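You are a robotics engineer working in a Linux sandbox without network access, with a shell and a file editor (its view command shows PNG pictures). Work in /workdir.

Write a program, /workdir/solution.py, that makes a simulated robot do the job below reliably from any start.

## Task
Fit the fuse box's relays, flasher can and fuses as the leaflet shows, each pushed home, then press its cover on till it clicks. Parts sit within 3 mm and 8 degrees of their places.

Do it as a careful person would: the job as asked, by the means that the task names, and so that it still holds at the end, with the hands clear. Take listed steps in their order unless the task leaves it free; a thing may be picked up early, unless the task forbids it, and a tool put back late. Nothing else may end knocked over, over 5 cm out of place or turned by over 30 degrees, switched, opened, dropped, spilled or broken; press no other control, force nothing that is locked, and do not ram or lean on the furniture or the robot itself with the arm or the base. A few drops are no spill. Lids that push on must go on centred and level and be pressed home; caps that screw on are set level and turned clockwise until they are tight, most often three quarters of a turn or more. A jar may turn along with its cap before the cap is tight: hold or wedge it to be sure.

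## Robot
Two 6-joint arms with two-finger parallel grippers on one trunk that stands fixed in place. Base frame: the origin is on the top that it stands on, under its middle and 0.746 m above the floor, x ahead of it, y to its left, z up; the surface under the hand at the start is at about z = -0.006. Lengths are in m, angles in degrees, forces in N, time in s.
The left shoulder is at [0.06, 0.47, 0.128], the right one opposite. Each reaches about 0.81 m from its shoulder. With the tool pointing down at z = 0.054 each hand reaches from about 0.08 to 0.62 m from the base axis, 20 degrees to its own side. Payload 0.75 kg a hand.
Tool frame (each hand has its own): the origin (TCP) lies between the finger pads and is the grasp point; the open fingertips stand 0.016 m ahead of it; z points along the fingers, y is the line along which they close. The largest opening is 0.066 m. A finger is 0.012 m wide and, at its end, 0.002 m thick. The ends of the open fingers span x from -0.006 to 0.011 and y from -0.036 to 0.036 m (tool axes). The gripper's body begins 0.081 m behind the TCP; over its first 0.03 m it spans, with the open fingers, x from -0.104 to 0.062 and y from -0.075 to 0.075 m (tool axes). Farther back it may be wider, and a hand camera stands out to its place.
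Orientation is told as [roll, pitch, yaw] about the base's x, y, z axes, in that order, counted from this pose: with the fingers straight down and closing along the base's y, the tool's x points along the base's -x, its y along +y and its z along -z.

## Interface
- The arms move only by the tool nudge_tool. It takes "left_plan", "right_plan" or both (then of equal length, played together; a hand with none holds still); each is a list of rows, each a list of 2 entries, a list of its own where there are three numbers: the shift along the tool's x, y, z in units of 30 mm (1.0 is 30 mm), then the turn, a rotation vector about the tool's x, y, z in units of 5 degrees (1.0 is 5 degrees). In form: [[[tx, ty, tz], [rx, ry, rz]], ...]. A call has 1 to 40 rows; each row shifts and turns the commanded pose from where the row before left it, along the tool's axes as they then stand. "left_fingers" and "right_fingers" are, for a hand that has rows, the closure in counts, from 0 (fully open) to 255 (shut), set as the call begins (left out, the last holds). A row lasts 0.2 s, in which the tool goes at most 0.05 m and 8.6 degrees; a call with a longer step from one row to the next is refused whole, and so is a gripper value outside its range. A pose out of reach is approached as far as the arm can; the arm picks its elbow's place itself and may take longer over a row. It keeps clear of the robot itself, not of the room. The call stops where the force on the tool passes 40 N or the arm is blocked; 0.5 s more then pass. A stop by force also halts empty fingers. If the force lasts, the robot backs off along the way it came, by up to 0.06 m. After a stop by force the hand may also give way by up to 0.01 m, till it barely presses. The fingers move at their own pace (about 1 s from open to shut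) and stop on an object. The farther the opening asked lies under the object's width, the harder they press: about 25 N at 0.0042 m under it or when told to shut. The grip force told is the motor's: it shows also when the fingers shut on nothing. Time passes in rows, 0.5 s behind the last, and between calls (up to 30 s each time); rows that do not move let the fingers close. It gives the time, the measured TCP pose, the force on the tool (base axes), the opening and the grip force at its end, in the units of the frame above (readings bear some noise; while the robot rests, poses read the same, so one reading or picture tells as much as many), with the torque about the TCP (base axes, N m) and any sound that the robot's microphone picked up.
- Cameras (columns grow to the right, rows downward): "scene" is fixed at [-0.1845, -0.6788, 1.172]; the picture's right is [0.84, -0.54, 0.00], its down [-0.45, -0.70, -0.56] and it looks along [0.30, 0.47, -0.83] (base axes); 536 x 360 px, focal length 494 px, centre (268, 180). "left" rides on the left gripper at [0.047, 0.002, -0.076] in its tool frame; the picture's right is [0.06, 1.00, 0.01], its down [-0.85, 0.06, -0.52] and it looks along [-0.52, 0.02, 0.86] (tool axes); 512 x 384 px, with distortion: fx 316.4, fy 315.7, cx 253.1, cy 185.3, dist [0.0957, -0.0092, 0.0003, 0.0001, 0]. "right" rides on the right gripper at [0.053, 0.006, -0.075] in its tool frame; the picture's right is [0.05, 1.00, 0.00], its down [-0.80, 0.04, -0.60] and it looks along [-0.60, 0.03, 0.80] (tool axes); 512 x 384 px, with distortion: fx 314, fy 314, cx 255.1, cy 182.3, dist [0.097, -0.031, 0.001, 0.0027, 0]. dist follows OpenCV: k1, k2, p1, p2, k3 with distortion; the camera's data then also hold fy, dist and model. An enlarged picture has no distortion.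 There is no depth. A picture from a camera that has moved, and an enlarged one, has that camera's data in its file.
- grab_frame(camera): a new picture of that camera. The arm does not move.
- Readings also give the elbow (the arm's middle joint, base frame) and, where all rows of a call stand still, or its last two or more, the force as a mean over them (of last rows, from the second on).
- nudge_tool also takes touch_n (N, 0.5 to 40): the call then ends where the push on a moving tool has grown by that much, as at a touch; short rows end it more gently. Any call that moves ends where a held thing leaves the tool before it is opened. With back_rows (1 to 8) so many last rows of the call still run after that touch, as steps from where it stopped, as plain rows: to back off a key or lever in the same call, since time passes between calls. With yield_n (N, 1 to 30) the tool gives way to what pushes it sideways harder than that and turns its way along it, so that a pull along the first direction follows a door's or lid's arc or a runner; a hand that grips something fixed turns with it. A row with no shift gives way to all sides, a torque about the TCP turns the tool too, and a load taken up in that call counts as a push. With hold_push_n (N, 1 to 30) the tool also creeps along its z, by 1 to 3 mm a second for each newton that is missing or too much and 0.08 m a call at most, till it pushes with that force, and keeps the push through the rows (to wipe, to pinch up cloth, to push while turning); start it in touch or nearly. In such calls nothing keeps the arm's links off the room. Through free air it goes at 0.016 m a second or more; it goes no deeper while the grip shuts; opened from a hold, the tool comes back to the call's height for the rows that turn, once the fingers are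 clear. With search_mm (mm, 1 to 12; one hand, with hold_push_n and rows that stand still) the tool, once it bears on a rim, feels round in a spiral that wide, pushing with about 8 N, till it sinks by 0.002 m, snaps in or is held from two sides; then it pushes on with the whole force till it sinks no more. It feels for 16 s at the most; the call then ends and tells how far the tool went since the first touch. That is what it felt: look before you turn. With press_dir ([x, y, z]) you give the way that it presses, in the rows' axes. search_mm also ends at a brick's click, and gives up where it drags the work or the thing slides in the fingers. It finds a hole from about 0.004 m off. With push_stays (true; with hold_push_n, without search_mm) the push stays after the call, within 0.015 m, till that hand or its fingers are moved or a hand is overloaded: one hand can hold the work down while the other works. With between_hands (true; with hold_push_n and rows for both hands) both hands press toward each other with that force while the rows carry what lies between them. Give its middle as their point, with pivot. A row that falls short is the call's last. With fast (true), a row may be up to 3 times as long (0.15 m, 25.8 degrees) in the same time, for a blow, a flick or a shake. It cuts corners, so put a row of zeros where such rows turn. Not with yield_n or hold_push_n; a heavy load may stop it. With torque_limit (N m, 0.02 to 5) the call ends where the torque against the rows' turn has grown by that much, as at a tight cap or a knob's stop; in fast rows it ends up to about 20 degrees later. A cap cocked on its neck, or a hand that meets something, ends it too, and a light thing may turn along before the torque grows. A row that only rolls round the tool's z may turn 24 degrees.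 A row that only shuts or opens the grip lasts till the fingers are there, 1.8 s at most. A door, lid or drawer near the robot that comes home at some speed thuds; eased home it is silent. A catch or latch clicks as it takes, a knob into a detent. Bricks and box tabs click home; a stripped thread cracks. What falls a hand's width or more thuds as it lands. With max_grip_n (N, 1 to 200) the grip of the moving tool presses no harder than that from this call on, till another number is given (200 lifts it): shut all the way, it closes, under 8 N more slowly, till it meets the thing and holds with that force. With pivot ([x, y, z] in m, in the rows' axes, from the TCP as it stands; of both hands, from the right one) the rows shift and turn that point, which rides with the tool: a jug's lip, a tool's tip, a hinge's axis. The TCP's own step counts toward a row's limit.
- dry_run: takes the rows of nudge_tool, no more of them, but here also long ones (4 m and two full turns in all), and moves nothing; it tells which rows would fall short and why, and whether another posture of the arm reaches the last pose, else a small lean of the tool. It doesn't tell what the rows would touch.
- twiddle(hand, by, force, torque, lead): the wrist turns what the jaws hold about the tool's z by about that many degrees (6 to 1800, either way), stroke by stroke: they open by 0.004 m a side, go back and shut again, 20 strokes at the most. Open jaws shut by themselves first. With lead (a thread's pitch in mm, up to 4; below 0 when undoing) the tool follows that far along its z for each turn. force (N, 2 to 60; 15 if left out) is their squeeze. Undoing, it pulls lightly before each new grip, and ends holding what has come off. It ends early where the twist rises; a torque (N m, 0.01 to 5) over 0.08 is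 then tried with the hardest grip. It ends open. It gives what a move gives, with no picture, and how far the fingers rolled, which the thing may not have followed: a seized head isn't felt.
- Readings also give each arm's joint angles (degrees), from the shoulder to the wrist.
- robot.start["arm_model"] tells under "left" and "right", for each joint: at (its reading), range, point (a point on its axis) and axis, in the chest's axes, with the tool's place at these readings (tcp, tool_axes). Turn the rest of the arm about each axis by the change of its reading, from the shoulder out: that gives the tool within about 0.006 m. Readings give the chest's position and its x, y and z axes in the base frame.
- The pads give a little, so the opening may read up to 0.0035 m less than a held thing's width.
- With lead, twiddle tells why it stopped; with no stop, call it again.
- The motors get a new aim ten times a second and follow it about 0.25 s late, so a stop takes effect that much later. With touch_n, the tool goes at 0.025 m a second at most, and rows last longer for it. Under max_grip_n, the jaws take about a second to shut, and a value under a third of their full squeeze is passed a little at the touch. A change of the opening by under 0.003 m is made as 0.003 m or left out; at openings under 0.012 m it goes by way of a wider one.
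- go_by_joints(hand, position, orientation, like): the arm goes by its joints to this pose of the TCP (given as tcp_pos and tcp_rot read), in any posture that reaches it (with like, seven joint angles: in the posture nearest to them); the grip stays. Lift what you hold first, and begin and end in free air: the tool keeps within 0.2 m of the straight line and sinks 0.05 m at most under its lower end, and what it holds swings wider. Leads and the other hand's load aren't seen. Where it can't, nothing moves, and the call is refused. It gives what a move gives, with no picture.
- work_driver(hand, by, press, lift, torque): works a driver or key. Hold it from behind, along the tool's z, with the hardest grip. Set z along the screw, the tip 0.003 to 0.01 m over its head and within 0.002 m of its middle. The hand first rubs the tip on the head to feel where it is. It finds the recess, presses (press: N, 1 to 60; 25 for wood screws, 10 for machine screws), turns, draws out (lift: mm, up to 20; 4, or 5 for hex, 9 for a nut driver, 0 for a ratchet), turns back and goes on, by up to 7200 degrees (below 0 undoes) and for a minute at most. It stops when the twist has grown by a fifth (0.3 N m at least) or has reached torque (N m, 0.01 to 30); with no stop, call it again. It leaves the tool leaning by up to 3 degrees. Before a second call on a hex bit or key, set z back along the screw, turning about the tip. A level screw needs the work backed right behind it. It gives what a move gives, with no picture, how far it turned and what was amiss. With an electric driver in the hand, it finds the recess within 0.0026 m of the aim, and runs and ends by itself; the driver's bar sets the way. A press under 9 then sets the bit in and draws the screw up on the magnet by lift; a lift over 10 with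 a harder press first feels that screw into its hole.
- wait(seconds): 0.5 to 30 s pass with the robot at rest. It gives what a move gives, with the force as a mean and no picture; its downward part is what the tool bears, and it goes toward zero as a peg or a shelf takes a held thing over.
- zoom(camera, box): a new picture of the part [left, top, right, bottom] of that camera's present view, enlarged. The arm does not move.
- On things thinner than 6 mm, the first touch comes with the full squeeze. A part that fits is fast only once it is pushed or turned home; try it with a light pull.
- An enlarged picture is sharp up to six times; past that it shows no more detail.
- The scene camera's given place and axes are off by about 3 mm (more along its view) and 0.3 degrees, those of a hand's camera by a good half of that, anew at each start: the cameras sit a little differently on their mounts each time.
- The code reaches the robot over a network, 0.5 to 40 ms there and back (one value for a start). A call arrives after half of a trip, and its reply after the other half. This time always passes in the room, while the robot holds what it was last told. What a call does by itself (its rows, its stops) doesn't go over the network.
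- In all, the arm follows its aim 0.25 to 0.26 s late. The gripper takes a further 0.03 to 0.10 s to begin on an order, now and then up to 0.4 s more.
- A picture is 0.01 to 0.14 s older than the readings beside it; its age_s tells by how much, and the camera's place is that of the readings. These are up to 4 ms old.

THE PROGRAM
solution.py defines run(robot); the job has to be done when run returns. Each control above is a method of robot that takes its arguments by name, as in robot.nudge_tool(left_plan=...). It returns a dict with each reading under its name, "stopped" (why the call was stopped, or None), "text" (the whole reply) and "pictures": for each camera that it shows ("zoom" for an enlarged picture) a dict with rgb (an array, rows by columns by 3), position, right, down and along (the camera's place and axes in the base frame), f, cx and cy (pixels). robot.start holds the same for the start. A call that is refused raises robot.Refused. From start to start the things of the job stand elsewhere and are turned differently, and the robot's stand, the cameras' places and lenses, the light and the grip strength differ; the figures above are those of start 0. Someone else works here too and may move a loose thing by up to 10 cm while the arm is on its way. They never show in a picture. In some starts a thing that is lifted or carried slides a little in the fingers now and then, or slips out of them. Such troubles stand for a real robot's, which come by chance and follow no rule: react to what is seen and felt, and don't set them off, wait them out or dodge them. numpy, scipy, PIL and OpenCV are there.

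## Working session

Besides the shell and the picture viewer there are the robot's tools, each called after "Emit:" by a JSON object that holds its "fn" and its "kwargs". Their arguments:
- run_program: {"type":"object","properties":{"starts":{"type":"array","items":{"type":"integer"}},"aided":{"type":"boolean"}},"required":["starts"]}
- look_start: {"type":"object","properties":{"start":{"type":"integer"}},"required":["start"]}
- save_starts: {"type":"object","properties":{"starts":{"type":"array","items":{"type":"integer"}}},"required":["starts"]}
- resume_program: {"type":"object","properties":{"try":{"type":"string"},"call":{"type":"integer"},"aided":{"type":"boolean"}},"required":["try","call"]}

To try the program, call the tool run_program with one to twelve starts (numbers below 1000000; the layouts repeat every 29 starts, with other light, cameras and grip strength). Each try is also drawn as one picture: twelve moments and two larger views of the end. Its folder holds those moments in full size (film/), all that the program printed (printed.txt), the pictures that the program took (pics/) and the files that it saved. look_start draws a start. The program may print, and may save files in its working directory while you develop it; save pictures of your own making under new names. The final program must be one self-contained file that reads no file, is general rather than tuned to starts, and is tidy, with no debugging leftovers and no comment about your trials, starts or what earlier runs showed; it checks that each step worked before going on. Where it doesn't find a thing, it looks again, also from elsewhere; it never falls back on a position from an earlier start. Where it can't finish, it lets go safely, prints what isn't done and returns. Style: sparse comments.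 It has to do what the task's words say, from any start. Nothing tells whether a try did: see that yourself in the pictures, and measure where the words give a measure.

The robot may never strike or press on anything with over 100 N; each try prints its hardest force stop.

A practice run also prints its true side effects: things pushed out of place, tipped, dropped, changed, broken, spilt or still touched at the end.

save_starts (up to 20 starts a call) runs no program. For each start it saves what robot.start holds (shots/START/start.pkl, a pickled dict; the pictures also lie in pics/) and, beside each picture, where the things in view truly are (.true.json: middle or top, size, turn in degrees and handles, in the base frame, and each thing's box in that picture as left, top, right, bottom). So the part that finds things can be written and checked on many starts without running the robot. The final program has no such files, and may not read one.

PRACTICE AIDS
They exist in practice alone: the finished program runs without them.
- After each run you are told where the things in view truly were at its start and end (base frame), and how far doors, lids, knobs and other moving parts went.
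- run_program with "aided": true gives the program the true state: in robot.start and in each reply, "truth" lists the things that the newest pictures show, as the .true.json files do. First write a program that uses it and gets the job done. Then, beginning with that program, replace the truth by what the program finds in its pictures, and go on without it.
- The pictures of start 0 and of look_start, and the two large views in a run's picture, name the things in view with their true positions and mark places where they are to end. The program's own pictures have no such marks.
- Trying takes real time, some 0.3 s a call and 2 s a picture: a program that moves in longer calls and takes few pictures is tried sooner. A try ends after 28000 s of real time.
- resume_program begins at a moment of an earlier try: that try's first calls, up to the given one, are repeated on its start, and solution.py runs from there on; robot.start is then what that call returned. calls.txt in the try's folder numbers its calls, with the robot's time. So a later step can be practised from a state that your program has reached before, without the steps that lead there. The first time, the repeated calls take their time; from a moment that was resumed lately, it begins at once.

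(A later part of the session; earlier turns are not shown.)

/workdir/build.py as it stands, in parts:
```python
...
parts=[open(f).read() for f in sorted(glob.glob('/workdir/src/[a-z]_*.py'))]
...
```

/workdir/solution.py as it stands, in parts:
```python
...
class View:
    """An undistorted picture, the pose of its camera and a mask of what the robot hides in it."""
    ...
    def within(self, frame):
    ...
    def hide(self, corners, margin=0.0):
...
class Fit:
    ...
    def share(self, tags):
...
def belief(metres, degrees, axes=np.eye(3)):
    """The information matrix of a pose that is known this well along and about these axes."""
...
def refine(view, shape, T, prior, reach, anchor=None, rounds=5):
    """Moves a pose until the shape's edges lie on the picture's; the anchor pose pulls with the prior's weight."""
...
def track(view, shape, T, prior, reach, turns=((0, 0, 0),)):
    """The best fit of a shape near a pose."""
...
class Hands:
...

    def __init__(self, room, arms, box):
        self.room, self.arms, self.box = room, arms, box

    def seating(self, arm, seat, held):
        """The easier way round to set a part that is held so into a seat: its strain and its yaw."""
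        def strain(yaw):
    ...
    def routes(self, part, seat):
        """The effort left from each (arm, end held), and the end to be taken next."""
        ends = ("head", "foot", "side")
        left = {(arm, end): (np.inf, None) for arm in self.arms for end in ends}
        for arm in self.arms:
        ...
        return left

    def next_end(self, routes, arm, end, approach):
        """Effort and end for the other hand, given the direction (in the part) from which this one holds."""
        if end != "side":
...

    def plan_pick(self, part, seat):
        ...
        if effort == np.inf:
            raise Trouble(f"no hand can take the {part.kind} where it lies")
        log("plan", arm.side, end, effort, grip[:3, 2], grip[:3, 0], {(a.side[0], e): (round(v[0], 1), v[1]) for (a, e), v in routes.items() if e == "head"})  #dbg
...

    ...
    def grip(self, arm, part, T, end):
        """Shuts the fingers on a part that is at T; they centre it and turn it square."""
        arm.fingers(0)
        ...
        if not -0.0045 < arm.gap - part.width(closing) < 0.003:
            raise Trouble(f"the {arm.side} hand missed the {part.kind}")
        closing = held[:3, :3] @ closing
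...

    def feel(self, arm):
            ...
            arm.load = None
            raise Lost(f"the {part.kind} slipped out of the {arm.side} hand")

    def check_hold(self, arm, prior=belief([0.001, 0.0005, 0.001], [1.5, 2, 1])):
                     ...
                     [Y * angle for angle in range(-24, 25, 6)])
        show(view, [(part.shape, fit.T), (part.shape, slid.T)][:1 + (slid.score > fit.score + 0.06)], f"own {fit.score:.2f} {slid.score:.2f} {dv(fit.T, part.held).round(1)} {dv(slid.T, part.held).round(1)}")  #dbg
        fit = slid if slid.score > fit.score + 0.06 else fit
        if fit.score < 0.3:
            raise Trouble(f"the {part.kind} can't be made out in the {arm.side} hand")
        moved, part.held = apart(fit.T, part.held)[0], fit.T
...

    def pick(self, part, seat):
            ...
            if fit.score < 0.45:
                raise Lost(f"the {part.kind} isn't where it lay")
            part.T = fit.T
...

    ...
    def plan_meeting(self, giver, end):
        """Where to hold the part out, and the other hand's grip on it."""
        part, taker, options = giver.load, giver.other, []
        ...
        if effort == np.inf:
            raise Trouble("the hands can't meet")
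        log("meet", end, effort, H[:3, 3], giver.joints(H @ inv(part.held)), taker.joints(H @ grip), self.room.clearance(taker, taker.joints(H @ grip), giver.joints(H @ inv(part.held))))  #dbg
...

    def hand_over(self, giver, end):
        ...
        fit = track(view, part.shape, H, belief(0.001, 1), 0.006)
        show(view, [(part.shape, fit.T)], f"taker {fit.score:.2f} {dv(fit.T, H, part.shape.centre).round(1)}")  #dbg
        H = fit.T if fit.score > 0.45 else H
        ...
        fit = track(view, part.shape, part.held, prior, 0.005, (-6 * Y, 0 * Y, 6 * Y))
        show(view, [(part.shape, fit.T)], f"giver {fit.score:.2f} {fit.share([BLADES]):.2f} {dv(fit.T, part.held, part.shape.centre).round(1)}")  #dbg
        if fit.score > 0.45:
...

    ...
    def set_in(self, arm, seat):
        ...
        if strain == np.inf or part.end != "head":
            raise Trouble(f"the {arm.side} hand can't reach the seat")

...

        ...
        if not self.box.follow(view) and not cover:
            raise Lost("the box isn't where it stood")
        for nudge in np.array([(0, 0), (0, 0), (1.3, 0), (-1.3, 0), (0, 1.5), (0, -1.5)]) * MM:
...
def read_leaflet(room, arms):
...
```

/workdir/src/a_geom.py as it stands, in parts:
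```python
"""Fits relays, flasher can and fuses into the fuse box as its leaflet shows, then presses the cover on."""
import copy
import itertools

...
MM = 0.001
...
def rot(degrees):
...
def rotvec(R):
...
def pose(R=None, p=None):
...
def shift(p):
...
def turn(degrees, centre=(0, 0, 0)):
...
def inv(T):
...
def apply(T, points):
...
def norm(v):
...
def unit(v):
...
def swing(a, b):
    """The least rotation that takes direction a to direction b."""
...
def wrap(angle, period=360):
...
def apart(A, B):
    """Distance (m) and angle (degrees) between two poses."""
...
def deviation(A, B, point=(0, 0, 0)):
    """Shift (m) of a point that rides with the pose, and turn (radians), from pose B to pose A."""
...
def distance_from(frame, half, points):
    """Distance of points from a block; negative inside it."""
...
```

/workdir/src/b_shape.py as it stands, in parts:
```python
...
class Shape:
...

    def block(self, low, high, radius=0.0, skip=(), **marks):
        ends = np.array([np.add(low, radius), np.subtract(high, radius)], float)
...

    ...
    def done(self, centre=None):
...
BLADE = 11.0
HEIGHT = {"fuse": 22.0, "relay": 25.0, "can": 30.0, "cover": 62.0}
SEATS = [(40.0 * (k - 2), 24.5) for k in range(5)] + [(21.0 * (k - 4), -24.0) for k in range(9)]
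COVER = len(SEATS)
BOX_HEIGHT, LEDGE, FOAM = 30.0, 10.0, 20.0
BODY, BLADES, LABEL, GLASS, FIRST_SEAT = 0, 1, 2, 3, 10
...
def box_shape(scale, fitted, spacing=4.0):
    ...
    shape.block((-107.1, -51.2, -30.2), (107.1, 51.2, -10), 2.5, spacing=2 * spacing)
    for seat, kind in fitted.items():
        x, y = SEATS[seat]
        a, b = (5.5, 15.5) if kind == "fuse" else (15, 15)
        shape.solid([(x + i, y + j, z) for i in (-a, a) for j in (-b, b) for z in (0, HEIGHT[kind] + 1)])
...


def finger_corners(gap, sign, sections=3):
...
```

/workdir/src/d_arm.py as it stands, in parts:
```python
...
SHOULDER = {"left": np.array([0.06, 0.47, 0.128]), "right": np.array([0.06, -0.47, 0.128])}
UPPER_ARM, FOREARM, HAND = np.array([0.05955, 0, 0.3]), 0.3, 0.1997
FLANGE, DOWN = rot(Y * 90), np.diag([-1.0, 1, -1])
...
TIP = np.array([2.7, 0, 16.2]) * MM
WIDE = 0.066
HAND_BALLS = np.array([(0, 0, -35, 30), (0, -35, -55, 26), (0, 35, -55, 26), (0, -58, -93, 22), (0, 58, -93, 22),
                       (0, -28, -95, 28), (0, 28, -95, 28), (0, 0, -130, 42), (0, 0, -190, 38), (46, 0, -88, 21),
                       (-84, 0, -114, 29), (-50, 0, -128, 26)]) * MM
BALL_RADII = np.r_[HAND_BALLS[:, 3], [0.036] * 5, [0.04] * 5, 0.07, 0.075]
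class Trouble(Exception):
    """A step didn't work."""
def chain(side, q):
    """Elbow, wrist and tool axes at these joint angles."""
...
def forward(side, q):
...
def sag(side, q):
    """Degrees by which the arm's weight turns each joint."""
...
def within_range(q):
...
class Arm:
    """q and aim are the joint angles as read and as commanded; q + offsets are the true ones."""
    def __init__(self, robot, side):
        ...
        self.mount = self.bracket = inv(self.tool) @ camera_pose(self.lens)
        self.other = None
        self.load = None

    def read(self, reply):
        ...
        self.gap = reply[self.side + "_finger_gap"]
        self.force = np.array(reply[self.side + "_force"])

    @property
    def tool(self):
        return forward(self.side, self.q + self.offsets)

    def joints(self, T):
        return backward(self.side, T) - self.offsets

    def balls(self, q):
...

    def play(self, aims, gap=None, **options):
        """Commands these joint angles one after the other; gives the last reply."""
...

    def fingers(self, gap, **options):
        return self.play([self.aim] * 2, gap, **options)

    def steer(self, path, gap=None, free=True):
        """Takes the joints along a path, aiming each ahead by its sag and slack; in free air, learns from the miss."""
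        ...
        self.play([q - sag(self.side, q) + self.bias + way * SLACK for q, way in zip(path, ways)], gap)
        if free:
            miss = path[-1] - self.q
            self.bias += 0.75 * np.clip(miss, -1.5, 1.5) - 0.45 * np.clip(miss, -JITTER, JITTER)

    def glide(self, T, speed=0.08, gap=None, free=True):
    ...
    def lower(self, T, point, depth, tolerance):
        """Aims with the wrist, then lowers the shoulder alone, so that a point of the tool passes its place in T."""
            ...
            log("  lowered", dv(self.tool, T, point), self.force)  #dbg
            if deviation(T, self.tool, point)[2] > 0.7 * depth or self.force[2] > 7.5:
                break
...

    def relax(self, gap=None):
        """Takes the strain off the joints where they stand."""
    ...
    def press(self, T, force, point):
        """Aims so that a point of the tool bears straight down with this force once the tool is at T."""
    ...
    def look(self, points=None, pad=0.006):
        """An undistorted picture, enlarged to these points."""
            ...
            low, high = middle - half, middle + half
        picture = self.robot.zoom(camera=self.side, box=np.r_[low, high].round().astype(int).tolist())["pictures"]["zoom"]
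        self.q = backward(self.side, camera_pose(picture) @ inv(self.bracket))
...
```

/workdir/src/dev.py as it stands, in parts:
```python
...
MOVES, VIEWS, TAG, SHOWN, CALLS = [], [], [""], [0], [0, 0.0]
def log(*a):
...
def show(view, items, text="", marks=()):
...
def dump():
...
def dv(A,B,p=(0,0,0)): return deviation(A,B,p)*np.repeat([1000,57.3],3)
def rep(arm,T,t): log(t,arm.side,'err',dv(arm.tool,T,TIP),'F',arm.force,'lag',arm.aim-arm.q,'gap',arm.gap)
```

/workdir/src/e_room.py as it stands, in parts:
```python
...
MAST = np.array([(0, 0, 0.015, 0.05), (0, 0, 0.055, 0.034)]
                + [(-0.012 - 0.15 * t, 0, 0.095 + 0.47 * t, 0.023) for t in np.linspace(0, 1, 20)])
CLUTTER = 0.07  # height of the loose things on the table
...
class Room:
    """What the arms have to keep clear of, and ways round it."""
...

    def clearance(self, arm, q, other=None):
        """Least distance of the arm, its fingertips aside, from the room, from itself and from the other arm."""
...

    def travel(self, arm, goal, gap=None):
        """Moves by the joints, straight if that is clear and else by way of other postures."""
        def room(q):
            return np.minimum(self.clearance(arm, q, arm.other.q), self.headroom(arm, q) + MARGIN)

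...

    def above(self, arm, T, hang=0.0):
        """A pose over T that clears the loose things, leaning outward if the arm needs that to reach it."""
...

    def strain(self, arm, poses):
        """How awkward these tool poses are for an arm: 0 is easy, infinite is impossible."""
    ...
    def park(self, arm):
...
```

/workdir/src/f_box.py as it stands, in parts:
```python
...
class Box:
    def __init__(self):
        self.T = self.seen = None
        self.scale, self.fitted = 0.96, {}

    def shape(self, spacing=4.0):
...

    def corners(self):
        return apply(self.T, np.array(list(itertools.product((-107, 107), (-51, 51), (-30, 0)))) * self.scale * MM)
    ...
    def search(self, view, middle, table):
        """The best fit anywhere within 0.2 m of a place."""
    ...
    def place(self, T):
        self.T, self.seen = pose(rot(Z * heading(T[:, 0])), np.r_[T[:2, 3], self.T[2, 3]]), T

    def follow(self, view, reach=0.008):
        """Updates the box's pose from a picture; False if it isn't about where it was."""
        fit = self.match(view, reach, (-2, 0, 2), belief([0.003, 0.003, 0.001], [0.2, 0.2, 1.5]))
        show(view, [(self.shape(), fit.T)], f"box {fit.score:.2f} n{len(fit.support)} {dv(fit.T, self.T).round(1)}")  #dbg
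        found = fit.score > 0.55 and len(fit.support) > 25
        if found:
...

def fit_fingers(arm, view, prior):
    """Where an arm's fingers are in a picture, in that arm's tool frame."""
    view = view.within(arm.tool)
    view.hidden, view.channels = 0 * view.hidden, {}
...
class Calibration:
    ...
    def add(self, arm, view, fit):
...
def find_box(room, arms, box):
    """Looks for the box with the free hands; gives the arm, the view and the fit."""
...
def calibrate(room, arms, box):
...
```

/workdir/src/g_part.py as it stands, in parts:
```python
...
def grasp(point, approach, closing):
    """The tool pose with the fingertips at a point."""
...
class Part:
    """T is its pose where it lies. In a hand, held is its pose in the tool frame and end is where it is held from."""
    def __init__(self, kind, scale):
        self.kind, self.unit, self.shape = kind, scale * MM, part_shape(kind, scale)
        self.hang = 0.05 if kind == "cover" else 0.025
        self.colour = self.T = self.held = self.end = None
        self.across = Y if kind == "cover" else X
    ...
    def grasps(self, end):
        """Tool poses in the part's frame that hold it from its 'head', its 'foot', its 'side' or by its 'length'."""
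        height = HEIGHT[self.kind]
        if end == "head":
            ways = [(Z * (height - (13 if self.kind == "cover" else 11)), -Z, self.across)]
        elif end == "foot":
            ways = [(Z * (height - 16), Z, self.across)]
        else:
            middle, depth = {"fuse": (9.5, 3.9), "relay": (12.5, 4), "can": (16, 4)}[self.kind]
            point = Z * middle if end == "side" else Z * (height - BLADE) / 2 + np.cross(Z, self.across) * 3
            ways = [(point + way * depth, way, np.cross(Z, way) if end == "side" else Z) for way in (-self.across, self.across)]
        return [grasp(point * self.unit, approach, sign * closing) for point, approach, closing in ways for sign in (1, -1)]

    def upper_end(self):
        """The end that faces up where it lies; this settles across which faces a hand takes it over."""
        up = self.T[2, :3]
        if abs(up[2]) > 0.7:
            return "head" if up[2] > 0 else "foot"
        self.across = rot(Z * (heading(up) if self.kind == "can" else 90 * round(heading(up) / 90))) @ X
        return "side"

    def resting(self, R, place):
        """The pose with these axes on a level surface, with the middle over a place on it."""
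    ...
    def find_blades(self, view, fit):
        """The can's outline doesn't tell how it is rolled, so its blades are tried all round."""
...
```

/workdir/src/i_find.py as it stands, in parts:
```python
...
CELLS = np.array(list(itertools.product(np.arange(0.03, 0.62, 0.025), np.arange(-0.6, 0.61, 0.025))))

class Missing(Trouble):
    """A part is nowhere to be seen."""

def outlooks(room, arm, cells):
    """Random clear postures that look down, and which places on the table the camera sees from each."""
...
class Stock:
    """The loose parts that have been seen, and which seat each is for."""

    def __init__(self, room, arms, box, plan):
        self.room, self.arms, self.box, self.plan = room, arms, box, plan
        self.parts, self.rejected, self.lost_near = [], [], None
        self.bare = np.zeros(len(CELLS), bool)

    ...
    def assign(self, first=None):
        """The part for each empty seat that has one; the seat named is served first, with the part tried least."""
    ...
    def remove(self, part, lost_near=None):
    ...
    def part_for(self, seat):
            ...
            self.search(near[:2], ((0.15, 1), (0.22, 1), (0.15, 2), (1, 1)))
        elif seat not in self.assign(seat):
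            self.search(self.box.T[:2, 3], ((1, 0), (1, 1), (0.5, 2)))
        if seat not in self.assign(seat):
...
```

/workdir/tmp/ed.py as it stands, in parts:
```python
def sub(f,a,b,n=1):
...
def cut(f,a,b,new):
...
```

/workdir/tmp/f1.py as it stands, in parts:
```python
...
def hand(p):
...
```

```bash
cd /workdir && cp -r src /tmp/src_backup_1 && cat > src/j_hands.py <<'EOF'
# ---------------------------------------------------------------- choosing grips

class Planner:
    """A part goes into its seat held by the head; one that lies otherwise has to be passed from hand to hand."""

    def __init__(self, room, arms, box, stock):
        self.room, self.arms, self.box, self.stock = room, arms, box, stock
        self.variety = 0.0

    def whim(self):
        return self.room.dice.uniform(0, self.variety)

    def distance(self, points, part):
        """Distance of points from the box and the other loose parts."""
        blocks = [self.box.block()] + [other.block() for other in self.stock.parts if other is not part]
        return np.min([distance_from(*block, points) for block in blocks], axis=0)

    def crowding(self, T, gap, part):
        fingers = np.concatenate([finger_corners(gap, sign, 2) for sign in (-1, 1)], 1) * MM
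        balls = np.r_[np.pad(np.linspace(*fingers, 6).reshape(-1, 3), ((0, 0), (0, 1))), HAND_BALLS[1:]]
        return 1.5 * max(1 - (self.distance(apply(T, balls[:, :3]), part) - balls[:, 3]).min() / 0.004, 0)

    def seating(self, arm, part, seat, held):
        """The easier way round to set a part that is held so into a seat: its effort and its yaw."""
        def effort(yaw):
            T = self.box.seat(seat) @ turn(Z * yaw) @ inv(held)
            in_box = inv(self.box.T) @ T
            poses = [T, shift(Z * 0.045) @ T, self.room.above(arm, T, part.bulk(held))]
            return self.room.strain(arm, poses) + 0.15 * (in_box[1, 0] * in_box[1, 3] > 0.01)
        return min((effort(yaw), yaw) for yaw in (0, 180))

    def routes(self, part, seat):
        """The effort left from each (arm, end held), and the end to be taken next."""
        ends = ("head", "foot", "side")
        left = {(arm, end): (np.inf, None) for arm in self.arms for end in ends}
        for arm in self.arms:
            left[arm, "head"] = self.seating(arm, part, seat, inv(part.grasps("head")[0]))[0], None
        for _, (arm, end), then in itertools.product(range(3), list(left), ends):
            effort = left[arm.other, then][0] + (1.2 if "side" in (end, then) else 1.6)
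            if then != end and effort < left[arm, end][0]:
                left[arm, end] = effort, then
        return left

    def next_end(self, routes, arm, end, approach):
        """Effort and end for the other hand, given the direction (in the part) from which this one holds."""
        if end != "side":
            return routes[arm, end]
        return min((routes[arm.other, then][0] + 1.2, then) for then, sign in (("head", 1), ("foot", -1))
                   if sign * approach[2] > -0.25)

    def pick(self, part, seat):
        """The arm, the end and the grip for a part; one that is hard to get at is taken by its length, to be moved."""
        upper, routes, best = part.upper_end(), self.routes(part, seat), (np.inf,)
        ends, tilts = ((upper, "length"), (0, 12, 25, 38, 50)) if upper == "side" else ((upper,), (0, 12, 25))
        bases = [(end, base) for end in ends for base in part.grasps(end)]
        leans = [(sign * tilt, lean) for lean in (0, 5, -5) for tilt in tilts for sign in (1, -1)[:1 + bool(tilt)]]
        for (end, base), (tilt, lean), arm in itertools.product(bases, leans, self.arms):
            grip = base @ turn(Y * tilt, TIP) @ turn(X * lean, TIP)
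            T = part.reach(grip)
            if end == "length":
                effort, then = 7 * (part.tries % 3 != 2), None
            elif end == "head" and routes[arm, end][1] is None or part.kind == "cover":
                effort, then = self.seating(arm, part, seat, inv(grip))[0], None
            else:
                effort, then = self.next_end(routes, arm, end, grip[:3, 2])
            effort += abs(tilt) / 35 + abs(lean) / 5 + 0.2 * (grip[2, 0] * (1 if then == "head" else -1) < -0.5) + self.whim()
            if effort < best[0] and T[2, 2] < -0.5:
                effort += self.room.strain(arm, [T, shift(Z * 0.025) @ T, self.room.above(arm, T, part.bulk(inv(grip)))])
                effort += self.crowding(T, part.width(end) + 0.009, part)
                best = min(best, (effort, arm, end, grip), key=lambda option: option[0])
        if best[0] == np.inf:
            raise Trouble(f"no hand can take the {part.kind} where it lies")
        log("plan", best[1].side, best[2], best[0], best[3][:3, 2], best[3][:3, 0], part.middle * 1000, {(a.side[0], e): (round(float(v[0]), 1), v[1]) for (a, e), v in routes.items() if e == "head"})  #dbg
        return best[1:]

    def meeting(self, giver, end):
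        """Where to hold the part out, and the other hand's grip on it."""
        part, taker, best = giver.load, giver.other, (np.inf,)
        toward = -Y * np.sign(SHOULDER[giver.side][1])
        spots = np.array(list(itertools.product((0.26, 0.32, 0.2), (0, 0.06, -0.06), [self.room.table])))
        prices = norm(spots - spots[0]) * 3 + 0.3 * (self.distance(spots + Z * 0.025, part) < 0.01)
        for grip in part.grasps(end):
            a, b = part.held[2, :3], grip[:3, 2]
            line = unit(a - b)
            down = unit(np.cross(line, np.cross(a + b + 0.01 * grip[:3, 0], line)))
            base = np.c_[-Z, toward, np.cross(-Z, toward)] @ np.c_[down, line, np.cross(down, line)].T
            rolls = range(0, 360, 30) if norm(a + b) < 0.5 else (0, 25, -25)
            for z, (spot, price), roll in itertools.product((0.115, 0.15, 0.19, 0.24), zip(spots, prices), rolls):
                H = pose(rot(Y * roll) @ base, spot + Z * z)
                effort = 8 * z + price + norm(a + b) * abs(wrap(roll)) / 100 + self.whim() / 2
                for arm, T in ((giver, H @ inv(part.held)), (taker, H @ grip)):
                    if effort < best[0]:
                        effort += self.room.strain(arm, [T, T @ shift(-Z * 0.06)]) + 0.25 * (1 - T[2, 0])
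                        effort += abs(arm.joints(T)[5] - arm.q[5]) / 1000
                best = min(best, (effort, H, grip), key=lambda option: option[0])
        if best[0] == np.inf:
            raise Trouble("the hands can't meet")
        _, H, grip = best; log("meet", end, best[0], H[:3, 3], giver.joints(H @ inv(part.held)), taker.joints(H @ grip), self.room.clearance(taker, taker.joints(H @ grip), giver.joints(H @ inv(part.held))))  #dbg
        return best[1:]

    def resting_place(self, arm):
        """A pose for the held part on a bare spot of the table, or else where it came from."""
        part = arm.load
        axes = DOWN @ part.held[:3, :3]
        up = max((sign * axes @ axis for axis in (Z, part.across) for sign in (1, -1)), key=lambda v: v[2])
        spots = np.insert(CELLS[self.stock.bare], 2, self.room.table, axis=1)
        prices = norm(spots - [0.25, 0.4 * SHOULDER[arm.side][1], 0]) - 10 * self.distance(spots, part).clip(0, 0.05)
        spots = [*spots[np.argsort(prices)[:6]], np.r_[part.middle[:2], part.foot]]
        options = [(k, part.resting(rot(Z * yaw) @ swing(up, Z) @ axes, spot)) for k, spot in enumerate(spots) for yaw in range(0, 360, 45)]

        def effort(option):
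            T = option[1] @ inv(part.held)
            return option[0] + self.room.strain(arm, [T, self.room.above(arm, T)]) + abs(arm.joints(T)[5] - arm.q[5]) / 300
        best = (0, part.T) if part.kind == "cover" else min(options, key=effort)
        if effort(best) == np.inf:
            raise Trouble(f"there is no place to lay the {part.kind} down")
        return best[1]


# ---------------------------------------------------------------- handling

class Hands:
    """Picks parts up, passes them on and lays them down."""

    def __init__(self, room, arms, stock, planner):
        self.room, self.arms, self.stock, self.planner = room, arms, stock, planner

    @property
    def holder(self):
        return next((arm for arm in self.arms if arm.load), None)

    def move_in(self, arm, T, tolerance):
        """Glides to a pose, and once more if it came to rest too far off; gives the miss along the tool's axes."""
        for _ in range(3):
            arm.glide(T, 0.05)
            rep(arm, T, "  in")  #dbg
            miss = deviation(inv(T) @ arm.tool, np.eye(4), TIP)[:3]
            if np.all(np.abs(miss) < np.array(tolerance) * MM) or arm.force[2] > TOUCH:
                break
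        return miss

    def hover(self, arm, T, gap=None):
        """Brings a hand over a pose, with the other one out of its way."""
        self.room.park(arm.other)
        T = self.room.above(arm, T)
        if T is None:
            raise Trouble(f"the place is out of the {arm.side} hand's reach")
        self.room.travel(arm, arm.joints(T), gap)

    def rise(self, arm, gap=None):
        T = self.room.above(arm, arm.tool, least=0.01)
        if T is None:
            arm.steer([arm.q - [0, 12, 0, 0, 0, 0]], gap)
        else:
            arm.glide(T, 0.13, gap)

    def grip(self, arm, part, T, end):
        """Shuts the fingers on a part that is at T; they centre it and turn it square."""
        arm.fingers(0)
        log("  grip", end, arm.gap, part.width(end))  #dbg
        if not -0.0045 - 0.012 * (end == "length") < arm.gap - part.width(end) < 0.003:
            raise Trouble(f"the {arm.side} hand missed the {part.kind}")
        held = inv(arm.tool) @ T
        closing = held[:3, :3] @ part.closing(end)
        held = turn(rotvec(swing(closing * np.sign(closing[1]), Y)), TIP) @ held
        part.held, part.end = shift(-Y * apply(held, part.shape.centre)[1]) @ held, end
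        arm.load, arm.other.load = part, None
        self.stock.remove(part)

    def feel(self, arm):
        part = arm.load
        if arm.gap < part.width(part.end) * 0.4:
            arm.load = None
            self.stock.remove(part, apply(arm.tool, TIP))
            raise Trouble(f"the {part.kind} slipped out of the {arm.side} hand")

    def check_hold(self, arm, view=None):
        """Measures how the part sits in the fingers: closely, or in a given picture for whether it has slid."""
        self.feel(arm)
        part, doubt = arm.load, 0.3 if view else 1
        view = (view or arm.look(part.corners(arm.tool @ part.held), 0.008)).within(arm.tool)
        prior = belief(np.array([2, 0.6, 1.5]) * MM * doubt, np.array([2, 4, 1.5]) * doubt)
        fit = max((refine(view, part.shape, turn(Y * angle * doubt, TIP) @ part.held, prior, 0.002, part.held) for angle in (0, -3, 3)),
                  key=lambda fit: fit.score - 0.005 * apart(fit.T, part.held)[1])
        slid = track(view, part.shape, part.held, belief([0.006, 0.0007, 0.006], [3, 15, 2]), 0.008,
                     [Y * angle for angle in range(-24, 25, 3 if part.kind == "cover" else 6)])
        show(view, [(part.shape, fit.T), (part.shape, slid.T)][:1 + (slid.score > fit.score + 0.05)], f"own {fit.score:.2f} {slid.score:.2f} {dv(fit.T, part.held).round(1)} {dv(slid.T, part.held).round(1)}")  #dbg
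        fit = slid if slid.score > fit.score + 0.05 else fit
        if fit.score < 0.3:
            raise Trouble(f"the {part.kind} can't be made out in the {arm.side} hand")
        part.held = fit.T

    def locate(self, arm, part, reach, prior, turns):
        view = arm.look(part.corners(part.T), 0.006 + reach)
        fit = track(view, part.shape, part.T, prior, reach, [Z * angle for angle in turns])
        fit = part.find_blades(view, fit)
        show(view, [(part.shape, fit.T)], f"pre {fit.score:.2f} {fit.share([BLADES]):.2f} {dv(fit.T, part.T, part.shape.centre).round(1)} {(apply(fit.T, part.shape.hull)[:, 2].min() - self.room.table) * 1000:.1f}")  #dbg
        if fit.score < 0.45:
            self.stock.remove(part, part.middle)
            raise Trouble(f"the {part.kind} isn't where it lay")
        part.T = fit.T
        if abs(part.foot - self.room.table) < 0.006 and reach > 0.01:
            sight = part.middle - view.camera[:3, 3]
            part.T = shift(sight * (self.room.table - part.foot) / sight[2]) @ part.T

    def pick(self, part, seat):
        TAG[0] = "pick"  #dbg
        arm, end, grip = self.planner.pick(part, seat)
        part.tries += 1
        width, thin = part.width(end), part.kind == "fuse" and end in ("side", "length")
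        self.hover(arm, part.reach(grip), width + 0.024)
        self.locate(arm, part, 0.02, belief(0.008, [2, 2, 6]), range(-8, 9, 4))
        arm.glide(shift(Z * 0.025) @ part.reach(grip), gap=width + 0.014)
        self.locate(arm, part, 0.005, belief([0.005, 0.005, 0.002], [1.5, 1.5, 4]), (0,))
        for spare in (0.009, 0.003):
            arm.glide(shift(Z * (0.011 if thin else 0.02)) @ part.reach(grip), 0.05, width + spare)
            if self.move_in(arm, part.reach(grip), (2, 3, 1.8 if thin else 2.5))[2] > -0.0045:
                break
        else:
            raise Trouble(f"the fingers don't get round the {part.kind}")
        self.grip(arm, part, part.T, end)
        arm.glide(shift(Z * 0.025) @ arm.tool)
        self.rise(arm)
        self.feel(arm)

    def hand_over(self, giver, end):
        TAG[0] = "hand"  #dbg
        part, taker = giver.load, giver.other
        H, grip = self.planner.meeting(giver, end)
        self.room.travel(giver, giver.joints(H @ inv(part.held)))
        self.room.travel(taker, taker.joints(H @ grip @ shift(-Z * 0.06)), part.width(end) + 0.018)
        self.check_hold(giver)
        H = giver.tool @ part.held
        taker.glide(H @ grip @ shift(-Z * 0.03))
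        view = taker.look(part.corners(H))
        fit = track(view, part.shape, H, belief(0.001, 1), 0.006)
        show(view, [(part.shape, fit.T)], f"taker {fit.score:.2f} {dv(fit.T, H, part.shape.centre).round(1)}")  #dbg
        H = fit.T if fit.score > 0.45 else H
        self.feel(giver)
        self.move_in(taker, H @ grip, (2, 2, 1.5))
        opening = giver.gap + 0.014
        self.grip(taker, part, H, end)
        giver.fingers(opening)
        giver.glide(giver.tool @ shift(-Z * 0.06))
        self.feel(taker)
        view = giver.look(part.corners(taker.tool @ part.held), 0.008).within(taker.tool)
        prior = belief(0.002, [2, 4, 15 if part.kind == "can" else 2])
        fit = part.find_blades(view, track(view, part.shape, part.held, prior, 0.005, (-6 * Y, 0 * Y, 6 * Y)))
        show(view, [(part.shape, fit.T)], f"giver {fit.score:.2f} {fit.share([BLADES]):.2f} {dv(fit.T, part.held, part.shape.centre).round(1)}")  #dbg
        if fit.score > 0.45:
            part.held = turn(rotvec(fit.T @ inv(part.held)), TIP) @ part.held

    def bring(self, seat):
        """Fetches the part for a seat, and passes it on until a hand holds it ready; gives that arm."""
        for _ in range(3):
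            if not self.holder:
                self.pick(self.stock.part_for(seat), seat)
            part = self.holder.load
            if part.end != "length":
                break
            self.lay_down(self.holder)
        else:
            raise Trouble(f"the {part.kind} can't be got at")
        for _ in range(4):
            effort, end = self.planner.next_end(self.planner.routes(part, seat), self.holder, part.end, part.held[2, :3])
            if end is None or effort == np.inf or part.kind == "cover":
                break
            self.hand_over(self.holder, end)
        return self.holder

    def let_go(self, arm):
        arm.relax(arm.gap + 0.008)
        arm.load = None
        arm.glide(shift(Z * 0.02) @ arm.tool, 0.05)
        self.rise(arm, WIDE)

    def lay_down(self, arm):
        TAG[0] = "lay"  #dbg
        part = arm.load
        place = self.planner.resting_place(arm)
        T = place @ inv(part.held)
        self.hover(arm, T)
        arm.glide(shift(Z * 0.015) @ T)
        self.move_in(arm, T, (5, 5, 2))
        part.T, part.tries = place, 0
        self.stock.add(part)
        self.let_go(arm)

    def back_off(self):
        """After a mishap: notes what is still held, and takes both hands into free air."""
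        TAG[0] = "recover"  #dbg
        if self.holder:
            with contextlib.suppress(Trouble):
                self.holder.relax(0)
                self.feel(self.holder)
        for arm in sorted(self.arms, key=lambda arm: bool(arm.load)):
            near, low = apart(arm.tool, arm.other.tool)[0] < 0.05, self.room.headroom(arm, arm.q) < -0.005
            if (near or low) and not arm.load:
                arm.relax(arm.gap + 0.008)
            if near and not arm.load:
                arm.glide(arm.tool @ shift(-Z * 0.055))
            elif low:
                arm.glide(shift(Z * 0.04) @ arm.tool, 0.05)
                self.rise(arm)
            arm.regain()


EOF
cat > src/k_job.py <<'EOF'
# ---------------------------------------------------------------- fitting

NUDGES = np.array([(0, 0), (0, 0), (0, 1.8), (0, -1.8), (1.5, 0), (-1.5, 0), (0, 0), (0, 3.2), (0, -3.2), (2.8, 0), (-2.8, 0)]) * MM


class Fitter:
    """Sets a held part into its seat, or the cover onto the box, and pushes it home."""

    def __init__(self, room, box, hands):
        self.room, self.box, self.hands = room, box, hands

    def sight(self, arm, reach=0.008):
        """Finds the box anew in a picture past the held part."""
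        view = arm.look()
        past = View(dict(rgb=view.rgb, f=view.f, cx=view.centre[0] + 0.5, cy=view.centre[1] + 0.5), view.camera)
        past.hidden = view.hidden.copy()
        if arm.load:
            opaque = arm.load.shape.corners[0] if arm.load.kind == "cover" else arm.load.shape.hull
            past.hide(apply(arm.tool @ arm.load.held, opaque), 0.002)
        if not self.box.follow(past, reach):
            raise Trouble("the box isn't where it stood")
        return view

    def push(self, arm, home, point):
        """Presses harder and harder until the tool has stopped sinking; gives whether something clicked."""
        start, clicked, force = arm.tool, False, 8
        height = first = deviation(start, home, point)[2]
        for _ in range(10):
            force = min(force + np.clip(33 - norm(arm.force), -3, 6), 38)
            reply = arm.press(shift(Z * (height - first - 0.001)) @ start, force, point)
            clicked |= "click" in reply["text"].lower()
            sunk, height = height - deviation(arm.tool, home, point)[2], deviation(arm.tool, home, point)[2]
            log("  push", force, dv(arm.tool, home, point), arm.force, arm.gap, clicked)  #dbg
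            if sunk < 0.4 * MM and norm(arm.force) > (20 if clicked else 31) or height < -0.007:
                break
        arm.press(arm.tool, 1, point)
        return clicked

    def insert(self, arm, seat):
        TAG[0] = "insert"  #dbg
        part, cover = arm.load, seat == COVER
        effort, yaw = self.hands.planner.seating(arm, part, seat, part.held)
        if effort == np.inf or part.end != "head":
            raise Trouble(f"the {arm.side} hand can't reach the seat")

        def over(height, nudge=(0, 0)):
            return self.box.seat(seat) @ shift(np.r_[nudge, height]) @ turn(Z * yaw) @ inv(part.held)

        entry = (LEDGE if cover else BLADE) * part.unit
        self.hands.hover(arm, over(0.01))
        self.hands.check_hold(arm)
        self.sight(arm, 0.025)
        arm.glide(over(0.045))
        for nudge in np.r_[NUDGES[:7], NUDGES] * 0.6 if cover else NUDGES:
            for _ in range(3):
                arm.glide(over(entry + 0.005, nudge), 0.05)
                rep(arm, over(entry + 0.005, nudge), f"  low {nudge * 1000}")  #dbg
                self.hands.check_hold(arm, self.sight(arm))
                foot = apply(part.held, -Z * (0 if cover else entry))
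                miss = deviation(arm.tool, over(entry + 0.005, nudge), foot)
                if norm(miss[:2]) < 0.003 and abs(miss[2]) < 0.004 and norm(miss[3:5]) < np.radians(1 if cover else 3):
                    break
            if arm.lower(over(entry, nudge), foot, 0.0045, (0.8 if cover else 1.2) * MM) > (2.4 if cover else 1.6) * MM:
                clicked = self.push(arm, over(0), part.held[:3, 3])
                self.hands.check_hold(arm, self.sight(arm))
                seated = inv(self.box.seat(seat) @ turn(Z * yaw)) @ arm.tool @ part.held
                log("  seated", dv(seated, np.eye(4)), clicked)  #dbg
                if clicked or not cover and seated[2, 3] < 0.007 and norm(seated[:2, 3]) < 0.004:
                    return seated[2, 3]
            arm.glide(shift(Z * (deviation(over(entry), arm.tool, foot)[2] + 0.011)) @ arm.tool)
        raise Trouble(f"the {part.kind} doesn't go into its place")

    def inspect(self, arm, part, seat):
        """How high a part that was let go stands over its place."""
        place = self.box.seat(seat)
        view = arm.look(part.corners(place), 0.01)
        fit = max((refine(view, part.shape, place @ shift(Z * z), belief([0.0003, 0.0005, 0.003], 1.5, place), 0.0015) for z in (0, 0.004)),
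                  key=lambda fit: fit.score)
        show(view, [(part.shape, fit.T)], f"seat {fit.score:.2f} {dv(fit.T, place).round(1)}")  #dbg
        if fit.score < 0.3:
            del self.box.fitted[seat]
            self.hands.stock.remove(part, place[:3, 3])
            raise Trouble(f"the {part.kind} didn't stay in its seat")
        return deviation(fit.T, place)[2]

    def press_head(self, arm, part, seat):
        """Pushes on a part's head with the shut fingers."""
        T = pose(arm.tool, apply(self.box.seat(seat), Z * HEIGHT[part.kind] * part.unit)) @ shift(-TIP)
        arm.glide(shift(Z * 0.025) @ T, gap=0.002)
        self.hands.move_in(arm, shift(Z * 0.007) @ T, (2, 1, 3))
        arm.lower(shift(Z * 0.004) @ T, TIP, 0.004, 0.8 * MM)
        self.push(arm, T, TIP)
        arm.glide(shift(Z * 0.02) @ arm.tool)
        self.hands.rise(arm, WIDE)

    def fit(self, arm, seat):
        part = arm.load
        height = self.insert(arm, seat)
        self.box.fitted[seat] = part.kind
        self.hands.let_go(arm)
        for attempt in range(3 if seat != COVER else 0):
            TAG[0] = "inspect"  #dbg
            self.sight(arm)
            if max(self.inspect(arm, part, seat), height * (attempt == 0)) < 0.002:
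                break
            self.press_head(arm, part, seat)


# ---------------------------------------------------------------- the job

class Job:
    def __init__(self, robot):
        self.arms = [Arm(robot, side) for side in SHOULDER]
        self.arms[0].other, self.arms[1].other = self.arms[::-1]
        self.room, self.box = Room(), Box()
        self.stock = Stock(self.room, self.arms, self.box)
        self.planner = Planner(self.room, self.arms, self.box, self.stock)
        self.hands = Hands(self.room, self.arms, self.stock, self.planner)
        self.fitter = Fitter(self.room, self.box, self.hands)

    def attempt(self, step, *arguments):
        """Does a step and tells whether it worked; if not, takes the hands into free air."""
        try:
            step(*arguments)
            return True
        except Trouble as trouble:
            print(f"Setback: {trouble}.")
            log("SETBACK", trouble)  #dbg
        for _ in range(3):
            with contextlib.suppress(Trouble):
                self.hands.back_off()
                break
        return False

    def study(self):
        self.stock.plan = self.stock.plan or read_leaflet(self.room, self.arms) + [("cover", None)]
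        self.stock.search(self.box.T[:2, 3], ((1, 0), (1, 1)))

    def fill(self, seat):
        checkpoint(self, seat)  #dbg
        if self.box.lost:
            self.box.place(find_box(self.room, self.arms, self.box)[2].T)
        self.fitter.fit(self.hands.bring(seat), seat)

    def fill_all(self, seats):
        """Fills these seats; one that gives trouble again and again waits until the others are done."""
        setbacks = dict.fromkeys(seats, 0)
        while True:
            waiting = [seat for seat in seats if seat not in self.box.fitted and setbacks[seat] < 9]
            if not waiting:
                return
            seat = min(waiting, key=lambda seat: setbacks[seat] // 3)
            self.planner.variety = 0.4 * min(setbacks[seat], 5)
            if not self.attempt(self.fill, seat):
                setbacks[seat] += 3 if self.stock.hopeless else 1
                if self.hands.holder and setbacks[seat] % 3 == 0:
                    self.empty_hands()

    def empty_hands(self):
        for _ in range(3):
            if self.hands.holder:
                self.attempt(self.hands.lay_down, self.hands.holder)

    def work(self):
        for step in (lambda: calibrate(self.room, self.arms, self.box), self.study):
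            if not any(self.attempt(step) for _ in range(3)):
                return
        self.assemble()

    def assemble(self):
        for seats in (sorted(range(5), key=lambda seat: self.stock.plan[seat][0] == "can"), (5, 6, 7), (8, 9, 10), (11, 12, 13)):
            self.fill_all(seats)
        if len(self.box.fitted) == len(SEATS):
            self.fill_all([COVER])

    def finish(self):
        self.empty_hands()
        for arm in self.arms * 2:
            self.attempt(self.room.park, arm)
        empty = [str(seat + 1) for seat in range(len(SEATS)) if seat not in self.box.fitted]
        if empty:
            print(f"Not done: seats {', '.join(empty)} are empty (1 to 5 take relays and can), and the cover is off.")
        elif COVER not in self.box.fitted:
            print("Not done: all parts are fitted, but the cover hasn't clicked on.")
        else:
            print("Done: all parts are pushed home and the cover has clicked on.")


def run(robot):
    job = Job(robot)
    job.work()
    job.finish()
EOF
cat > tmp/e.py <<'EOF'
exec(open('/workdir/tmp/ed.py').read())
sub('a_geom.py','import copy\n','import contextlib\nimport copy\n')
sub('b_shape.py','''    for seat, kind in fitted.items():
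        x, y = SEATS[seat]
''','''    for (x, y), kind in ((SEATS[seat], kind) for seat, kind in fitted.items() if seat != COVER):
''')
# arm
sub('d_arm.py','WIDE = 0.066\n','WIDE = 0.066\nTOUCH = 7.0  # N of upward force that mean a touch, not friction\n')
sub('d_arm.py','''        self.other = None
        self.load = None
''','''        self.other = self.load = None
        self.astray = False
''')
sub('d_arm.py','''        self.force = np.array(reply[self.side + "_force"])
''','''        self.force = np.array(reply[self.side + "_force"])
        self.angles = reply[self.side + "_joint angles"]

    def call(self, control, **arguments):
        try:
            return getattr(self.robot, control)(**arguments)
        except self.robot.Refused as refusal:
            raise Trouble(f"the robot refused: {refusal}") from refusal
''')
sub('d_arm.py','''    def joints(self, T):
''','''    @property
    def bulk(self):
        """Points, in the tool frame, that span the fingertips and their load."""
        return self.load.bulk(self.load.held) if self.load else TIP[None]

    def joints(self, T):
''')
cut('d_arm.py','    def play(','    def fingers(','''    def play(self, aims, gap=None):
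        """Commands these joint angles one after the other; gives the last reply."""
        rows, ends = [], []
        for last, aim in zip([self.aim, *aims], aims):
            for n in itertools.count(1):
                poses = [forward(self.side, q) for q in np.linspace(last, aim, n + 1)]
                steps = [inv(A) @ B for A, B in zip(poses, poses[1:])]
                if all(norm(step[:3, 3]) < 0.047 and norm(rotvec(step)) < 8.2 for step in steps):
                    break
            rows += [[(step[:3, 3] / 0.03).tolist(), (rotvec(step) / 5).tolist()] for step in steps]
            ends += list(np.linspace(last, aim, n + 1)[1:])
        options = {} if gap is None else {self.side + "_fingers": int(np.clip(round(255 * (1 - gap / WIDE)), 0, 255))}
        for first in range(0, len(rows), 40):
            before = self.q  #dbg
            reply = self.call("nudge_tool", **{self.side + "_plan": rows[first:first + 40]}, **options)
            self.aim = ends[first:first + 40][-1]
            self.read(reply)
            self.other.read(reply)
            MOVES.append(dict(side=self.side, before=before, aims=aims, q=self.q, reply=reply, options=options, last=first + 40 >= len(rows), tag=TAG[0], n=CALLS[0]))  #dbg
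            if reply["stopped"]:
                log("STOPPED", self.side, reply["text"])  #dbg
                self.aim, self.bias, self.astray = self.q - sag(self.side, self.q), np.zeros(6), True
                raise Trouble(f"the {self.side} arm was stopped: {reply['stopped']}")
        return reply

    def regain(self):
        """A stop leaves the commanded pose in doubt; commanding a pose outright settles it."""
        if self.astray:
            T = forward(self.side, self.aim)
            angles = Rotation.from_matrix(T[:3, :3] @ DOWN).as_euler("xyz", degrees=True)
            before = self.q  #dbg
            reply = self.call("go_by_joints", hand=self.side, position=T[:3, 3].tolist(), orientation=angles.tolist(), like=list(self.angles))
            self.read(reply)
            log("regain", self.q - before, self.bias, self.aim + sag(self.side, self.q) - self.q, reply["text"][:200])  #dbg
            self.bias, self.astray = np.zeros(6), bool(reply["stopped"])

''')
sub('d_arm.py','''    def fingers(self, gap, **options):
        return self.play([self.aim] * 2, gap, **options)
''','''    def fingers(self, gap):
        self.play([self.aim] * 2, gap)
''')
sub('d_arm.py','        if free:\n','        if free and self.force[2] < TOUCH:\n')
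sub('d_arm.py','or self.force[2] > 7.5:','or self.force[2] > TOUCH:')
sub('d_arm.py','picture = self.robot.zoom(camera=self.side,','picture = self.call("zoom", camera=self.side,')
# room
cut('e_room.py','    def clearance(','    def travel(','''    def clearance(self, arm, q, other=None, loaded=False):
        """Least distance of the arm, its fingertips aside, from the room, from itself and from the other arm."""
        balls, n = arm.balls(q), len(HAND_BALLS)
        points = np.concatenate([balls, arm.carried(q)], -2) if loaded else balls
        x, y, z = np.moveaxis(points, -1, 0)
        spheres = MAST if other is None else np.r_[MAST, np.c_[arm.other.balls(other), BALL_RADII]]
        gaps = (norm(points[..., None, :] - spheres[:, :3]) - spheres[:, 3]).min(-1)
        rear = np.maximum(0.87 * (self.back - x) + 0.5 * (z - self.table), z - self.table - 0.27)
        if self.leaflet is not None:
            gaps = np.minimum(gaps, distance_from(*self.leaflet, points))
            rear = np.where(np.abs(y - self.leaflet[0][1, 3]) < 0.38, 1, rear)
        gaps = np.minimum(gaps, rear) - np.pad(BALL_RADII, (0, gaps.shape[-1] - len(BALL_RADII)))
        low = balls[..., 3:-2, 2] - BALL_RADII[3:-2] - self.table - CLUTTER / 2
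        own = norm(balls[..., :n, None, :] - balls[..., None, -7:, :]) - BALL_RADII[:n, None] - BALL_RADII[-7:]
        return np.min([gaps.min(-1), low.min(-1), own.min((-1, -2))], axis=0)

    def headroom(self, arm, q):
        """Height of the fingertips and their load over the loose things."""
        return arm.carried(q)[..., 2].min(-1) - self.table - CLUTTER

''')
sub('e_room.py','self.clearance(arm, q, arm.other.q), self.headroom','self.clearance(arm, q, arm.other.q, True), self.headroom')
cut('e_room.py','    def above(','    def strain(','''    def above(self, arm, T, bulk=None, least=0.05):
        """A pose over T that clears the loose things, leaning outward if the arm needs that to reach it."""
        tip, bulk = apply(T, TIP), arm.bulk if bulk is None else bulk
        outward = unit(np.cross(tip - SHOULDER[arm.side], Z))
        for lean in (0, 5, 10, 15, 20, -5, -10, -20):
            P = turn(outward * lean, tip) @ T
            P = shift(Z * max(self.table + CLUTTER + 0.005 - apply(P, bulk)[:, 2].min(), least)) @ P
            if within_range(arm.joints(P)):
                return P

''')
sub('d_arm.py','''    def play(self, aims''','''    def carried(self, q):
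        _, wrist, axes = chain(self.side, q + self.offsets)
        return wrist[..., None, :] + (self.bulk + Z * HAND) @ np.swapaxes(axes, -1, -2)

    def play(self, aims''')
# box
sub('f_box.py','self.scale, self.fitted = 0.96, {}','self.scale, self.fitted, self.lost = 0.96, {}, False')
sub('f_box.py','''self.T[2, 3]]), T

''','''self.T[2, 3]]), T
        self.lost = False

''')
cut('f_box.py','        found = fit.score > 0.55','\n\ndef fit_fingers','''        self.lost = fit.score < 0.55 or len(fit.support) < 25
        if not self.lost:
            self.place(fit.T)
        return not self.lost
''')
# part
sub('g_part.py','        self.hang = 0.05 if kind == "cover" else 0.025\n','')
cut('g_part.py','    def block(','    def corners(','''    def block(self, T=None):
        low, high = self.shape.hull.min(0), self.shape.hull.max(0)
        return (self.T if T is None else T) @ shift((low + high) / 2), (high - low) / 2

    def bulk(self, T):
        frame, half = self.block(T)
        return apply(frame, half * list(itertools.product((-1, -0.5, 0, 0.5, 1), (-1, 1), (-1, 1))))

    def closing(self, end):
        return {"side": np.cross(Z, self.across), "length": Z}.get(end, self.across)

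    def width(self, end):
        if end == "length":
            return self.unit * (HEIGHT[self.kind] + BLADE)
        return self.unit * (14 if self.kind == "cover" else 6.8 if self.kind == "fuse" and abs(self.closing(end)[0]) > 0.7 else 28)

''')
cut('g_part.py','        if end == "head":','    def upper_end(','''        if end == "head":
            ways = [(Z * (height - (13 if self.kind == "cover" else 11)), -Z)]
        elif end == "foot":
            ways = [(Z * (height - 16), Z)]
        else:
            middle, depth = {"fuse": (9.5, 4.6), "relay": (12.5, 4), "can": (16, 4)}[self.kind]
            point = Z * middle if end == "side" else Z * (height - BLADE) / 2 + np.cross(Z, self.across) * 3
            ways = [(point + way * depth, way) for way in (-self.across, self.across)]
        return [grasp(point * self.unit, approach, sign * self.closing(end)) for point, approach in ways for sign in (1, -1)]

    def reach(self, grip):
        """The tool pose for a grip on the part where it lies, going no deeper than to brush the table."""
        T = self.T @ grip
        lowest = apply(T, np.r_[finger_corners(0.03, 1)[0], finger_corners(0.03, -1)[0]] * MM)[:, 2].min()
        return shift(Z * max(self.foot - 0.3 * MM - lowest, 0)) @ T

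''')
# stock
cut('i_find.py','class Missing(','def outlooks(','')
sub('i_find.py','''    def __init__(self, room, arms, box, plan):
        self.room, self.arms, self.box, self.plan = room, arms, box, plan
        self.parts, self.rejected, self.lost_near = [], [], None
''','''    def __init__(self, room, arms, box):
        self.room, self.arms, self.box = room, arms, box
        self.plan, self.parts, self.rejected = [], [], []
        self.lost_near, self.hopeless = None, False
''')
sub('i_find.py','''        if seat not in self.assign(seat):
            raise Missing(''','''        self.hopeless = seat not in self.assign(seat)
        if self.hopeless:
            raise Trouble(''')
EOF
python tmp/e.py && cat >> src/dev.py <<'EOF'
def flat(o, job):
    if isinstance(o, Part): return ('PART', {k: v for k, v in o.__dict__.items() if k != 'shape'})
    if isinstance(o, list): return [flat(x, job) for x in o]
    return o
def unflat(o):
    if isinstance(o, tuple) and len(o) == 2 and isinstance(o[0], str) and o[0] == 'PART':
        p = Part(o[1]['kind'], o[1]['unit'] / MM); p.__dict__.update(o[1]); return p
    if isinstance(o, list): return [unflat(x) for x in o]
    return o
def members(job): return dict(left=job.arms[0], right=job.arms[1], room=job.room, box=job.box, stock=job.stock)
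def checkpoint(job, seat):
    S = {n: {k: flat(v, job) for k, v in o.__dict__.items() if k not in ('robot', 'other', 'room', 'arms', 'box', 'lens')} for n, o in members(job).items()}
    S['lens'] = [{k: (np.broadcast_to(np.uint8(0), v.shape) if k == 'rgb' else v) for k, v in a.lens.items() if k != 'rgb'} for a in job.arms]
    pickle.dump(S, open(f'cp{CALLS[0]}.pkl', 'wb')); log('=== SEAT', seat, job.stock.plan[seat][0], 'checkpoint', CALLS[0])
def restore(robot, path):
    S = pickle.load(open(path, 'rb')); CALLS[0] = int(path.split('cp')[-1][:-4])
    r = dict(robot.wait(seconds=0.5)); r['pictures'] = {s: dict(l, rgb=np.zeros((384, 512, 3), np.uint8)) for s, l in zip(SHOULDER, S['lens'])}; robot.start = r
    job = Job(robot)
    for n, o in members(job).items(): o.__dict__.update({k: unflat(v) for k, v in S[n].items()})
    for a in job.arms: a.read(r)
    return job


EOF
python build.py && python -m pyflakes solution.py 2>/dev/null | head; python - <<'EOF'
import pickle
s=pickle.load(open('/workdir/shots/0/start.pkl','rb')); print(s.keys())
EOF
```

```text
1941 lines
dict_keys(['stopped', 'text', 'clock', 'left_tcp_pos', 'left_tcp_rot', 'left_force', 'left_wrist_torque', 'left_finger_gap', 'left_gripper_force', 'left_joint angles', 'left_elbow', 'right_tcp_pos', 'right_tcp_rot', 'right_force', 'right_wrist_torque', 'right_finger_gap', 'right_gripper_force', 'right_joint angles', 'right_elbow', 'chest position', 'chest axes', 'pictures', 'arm_model'])
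```

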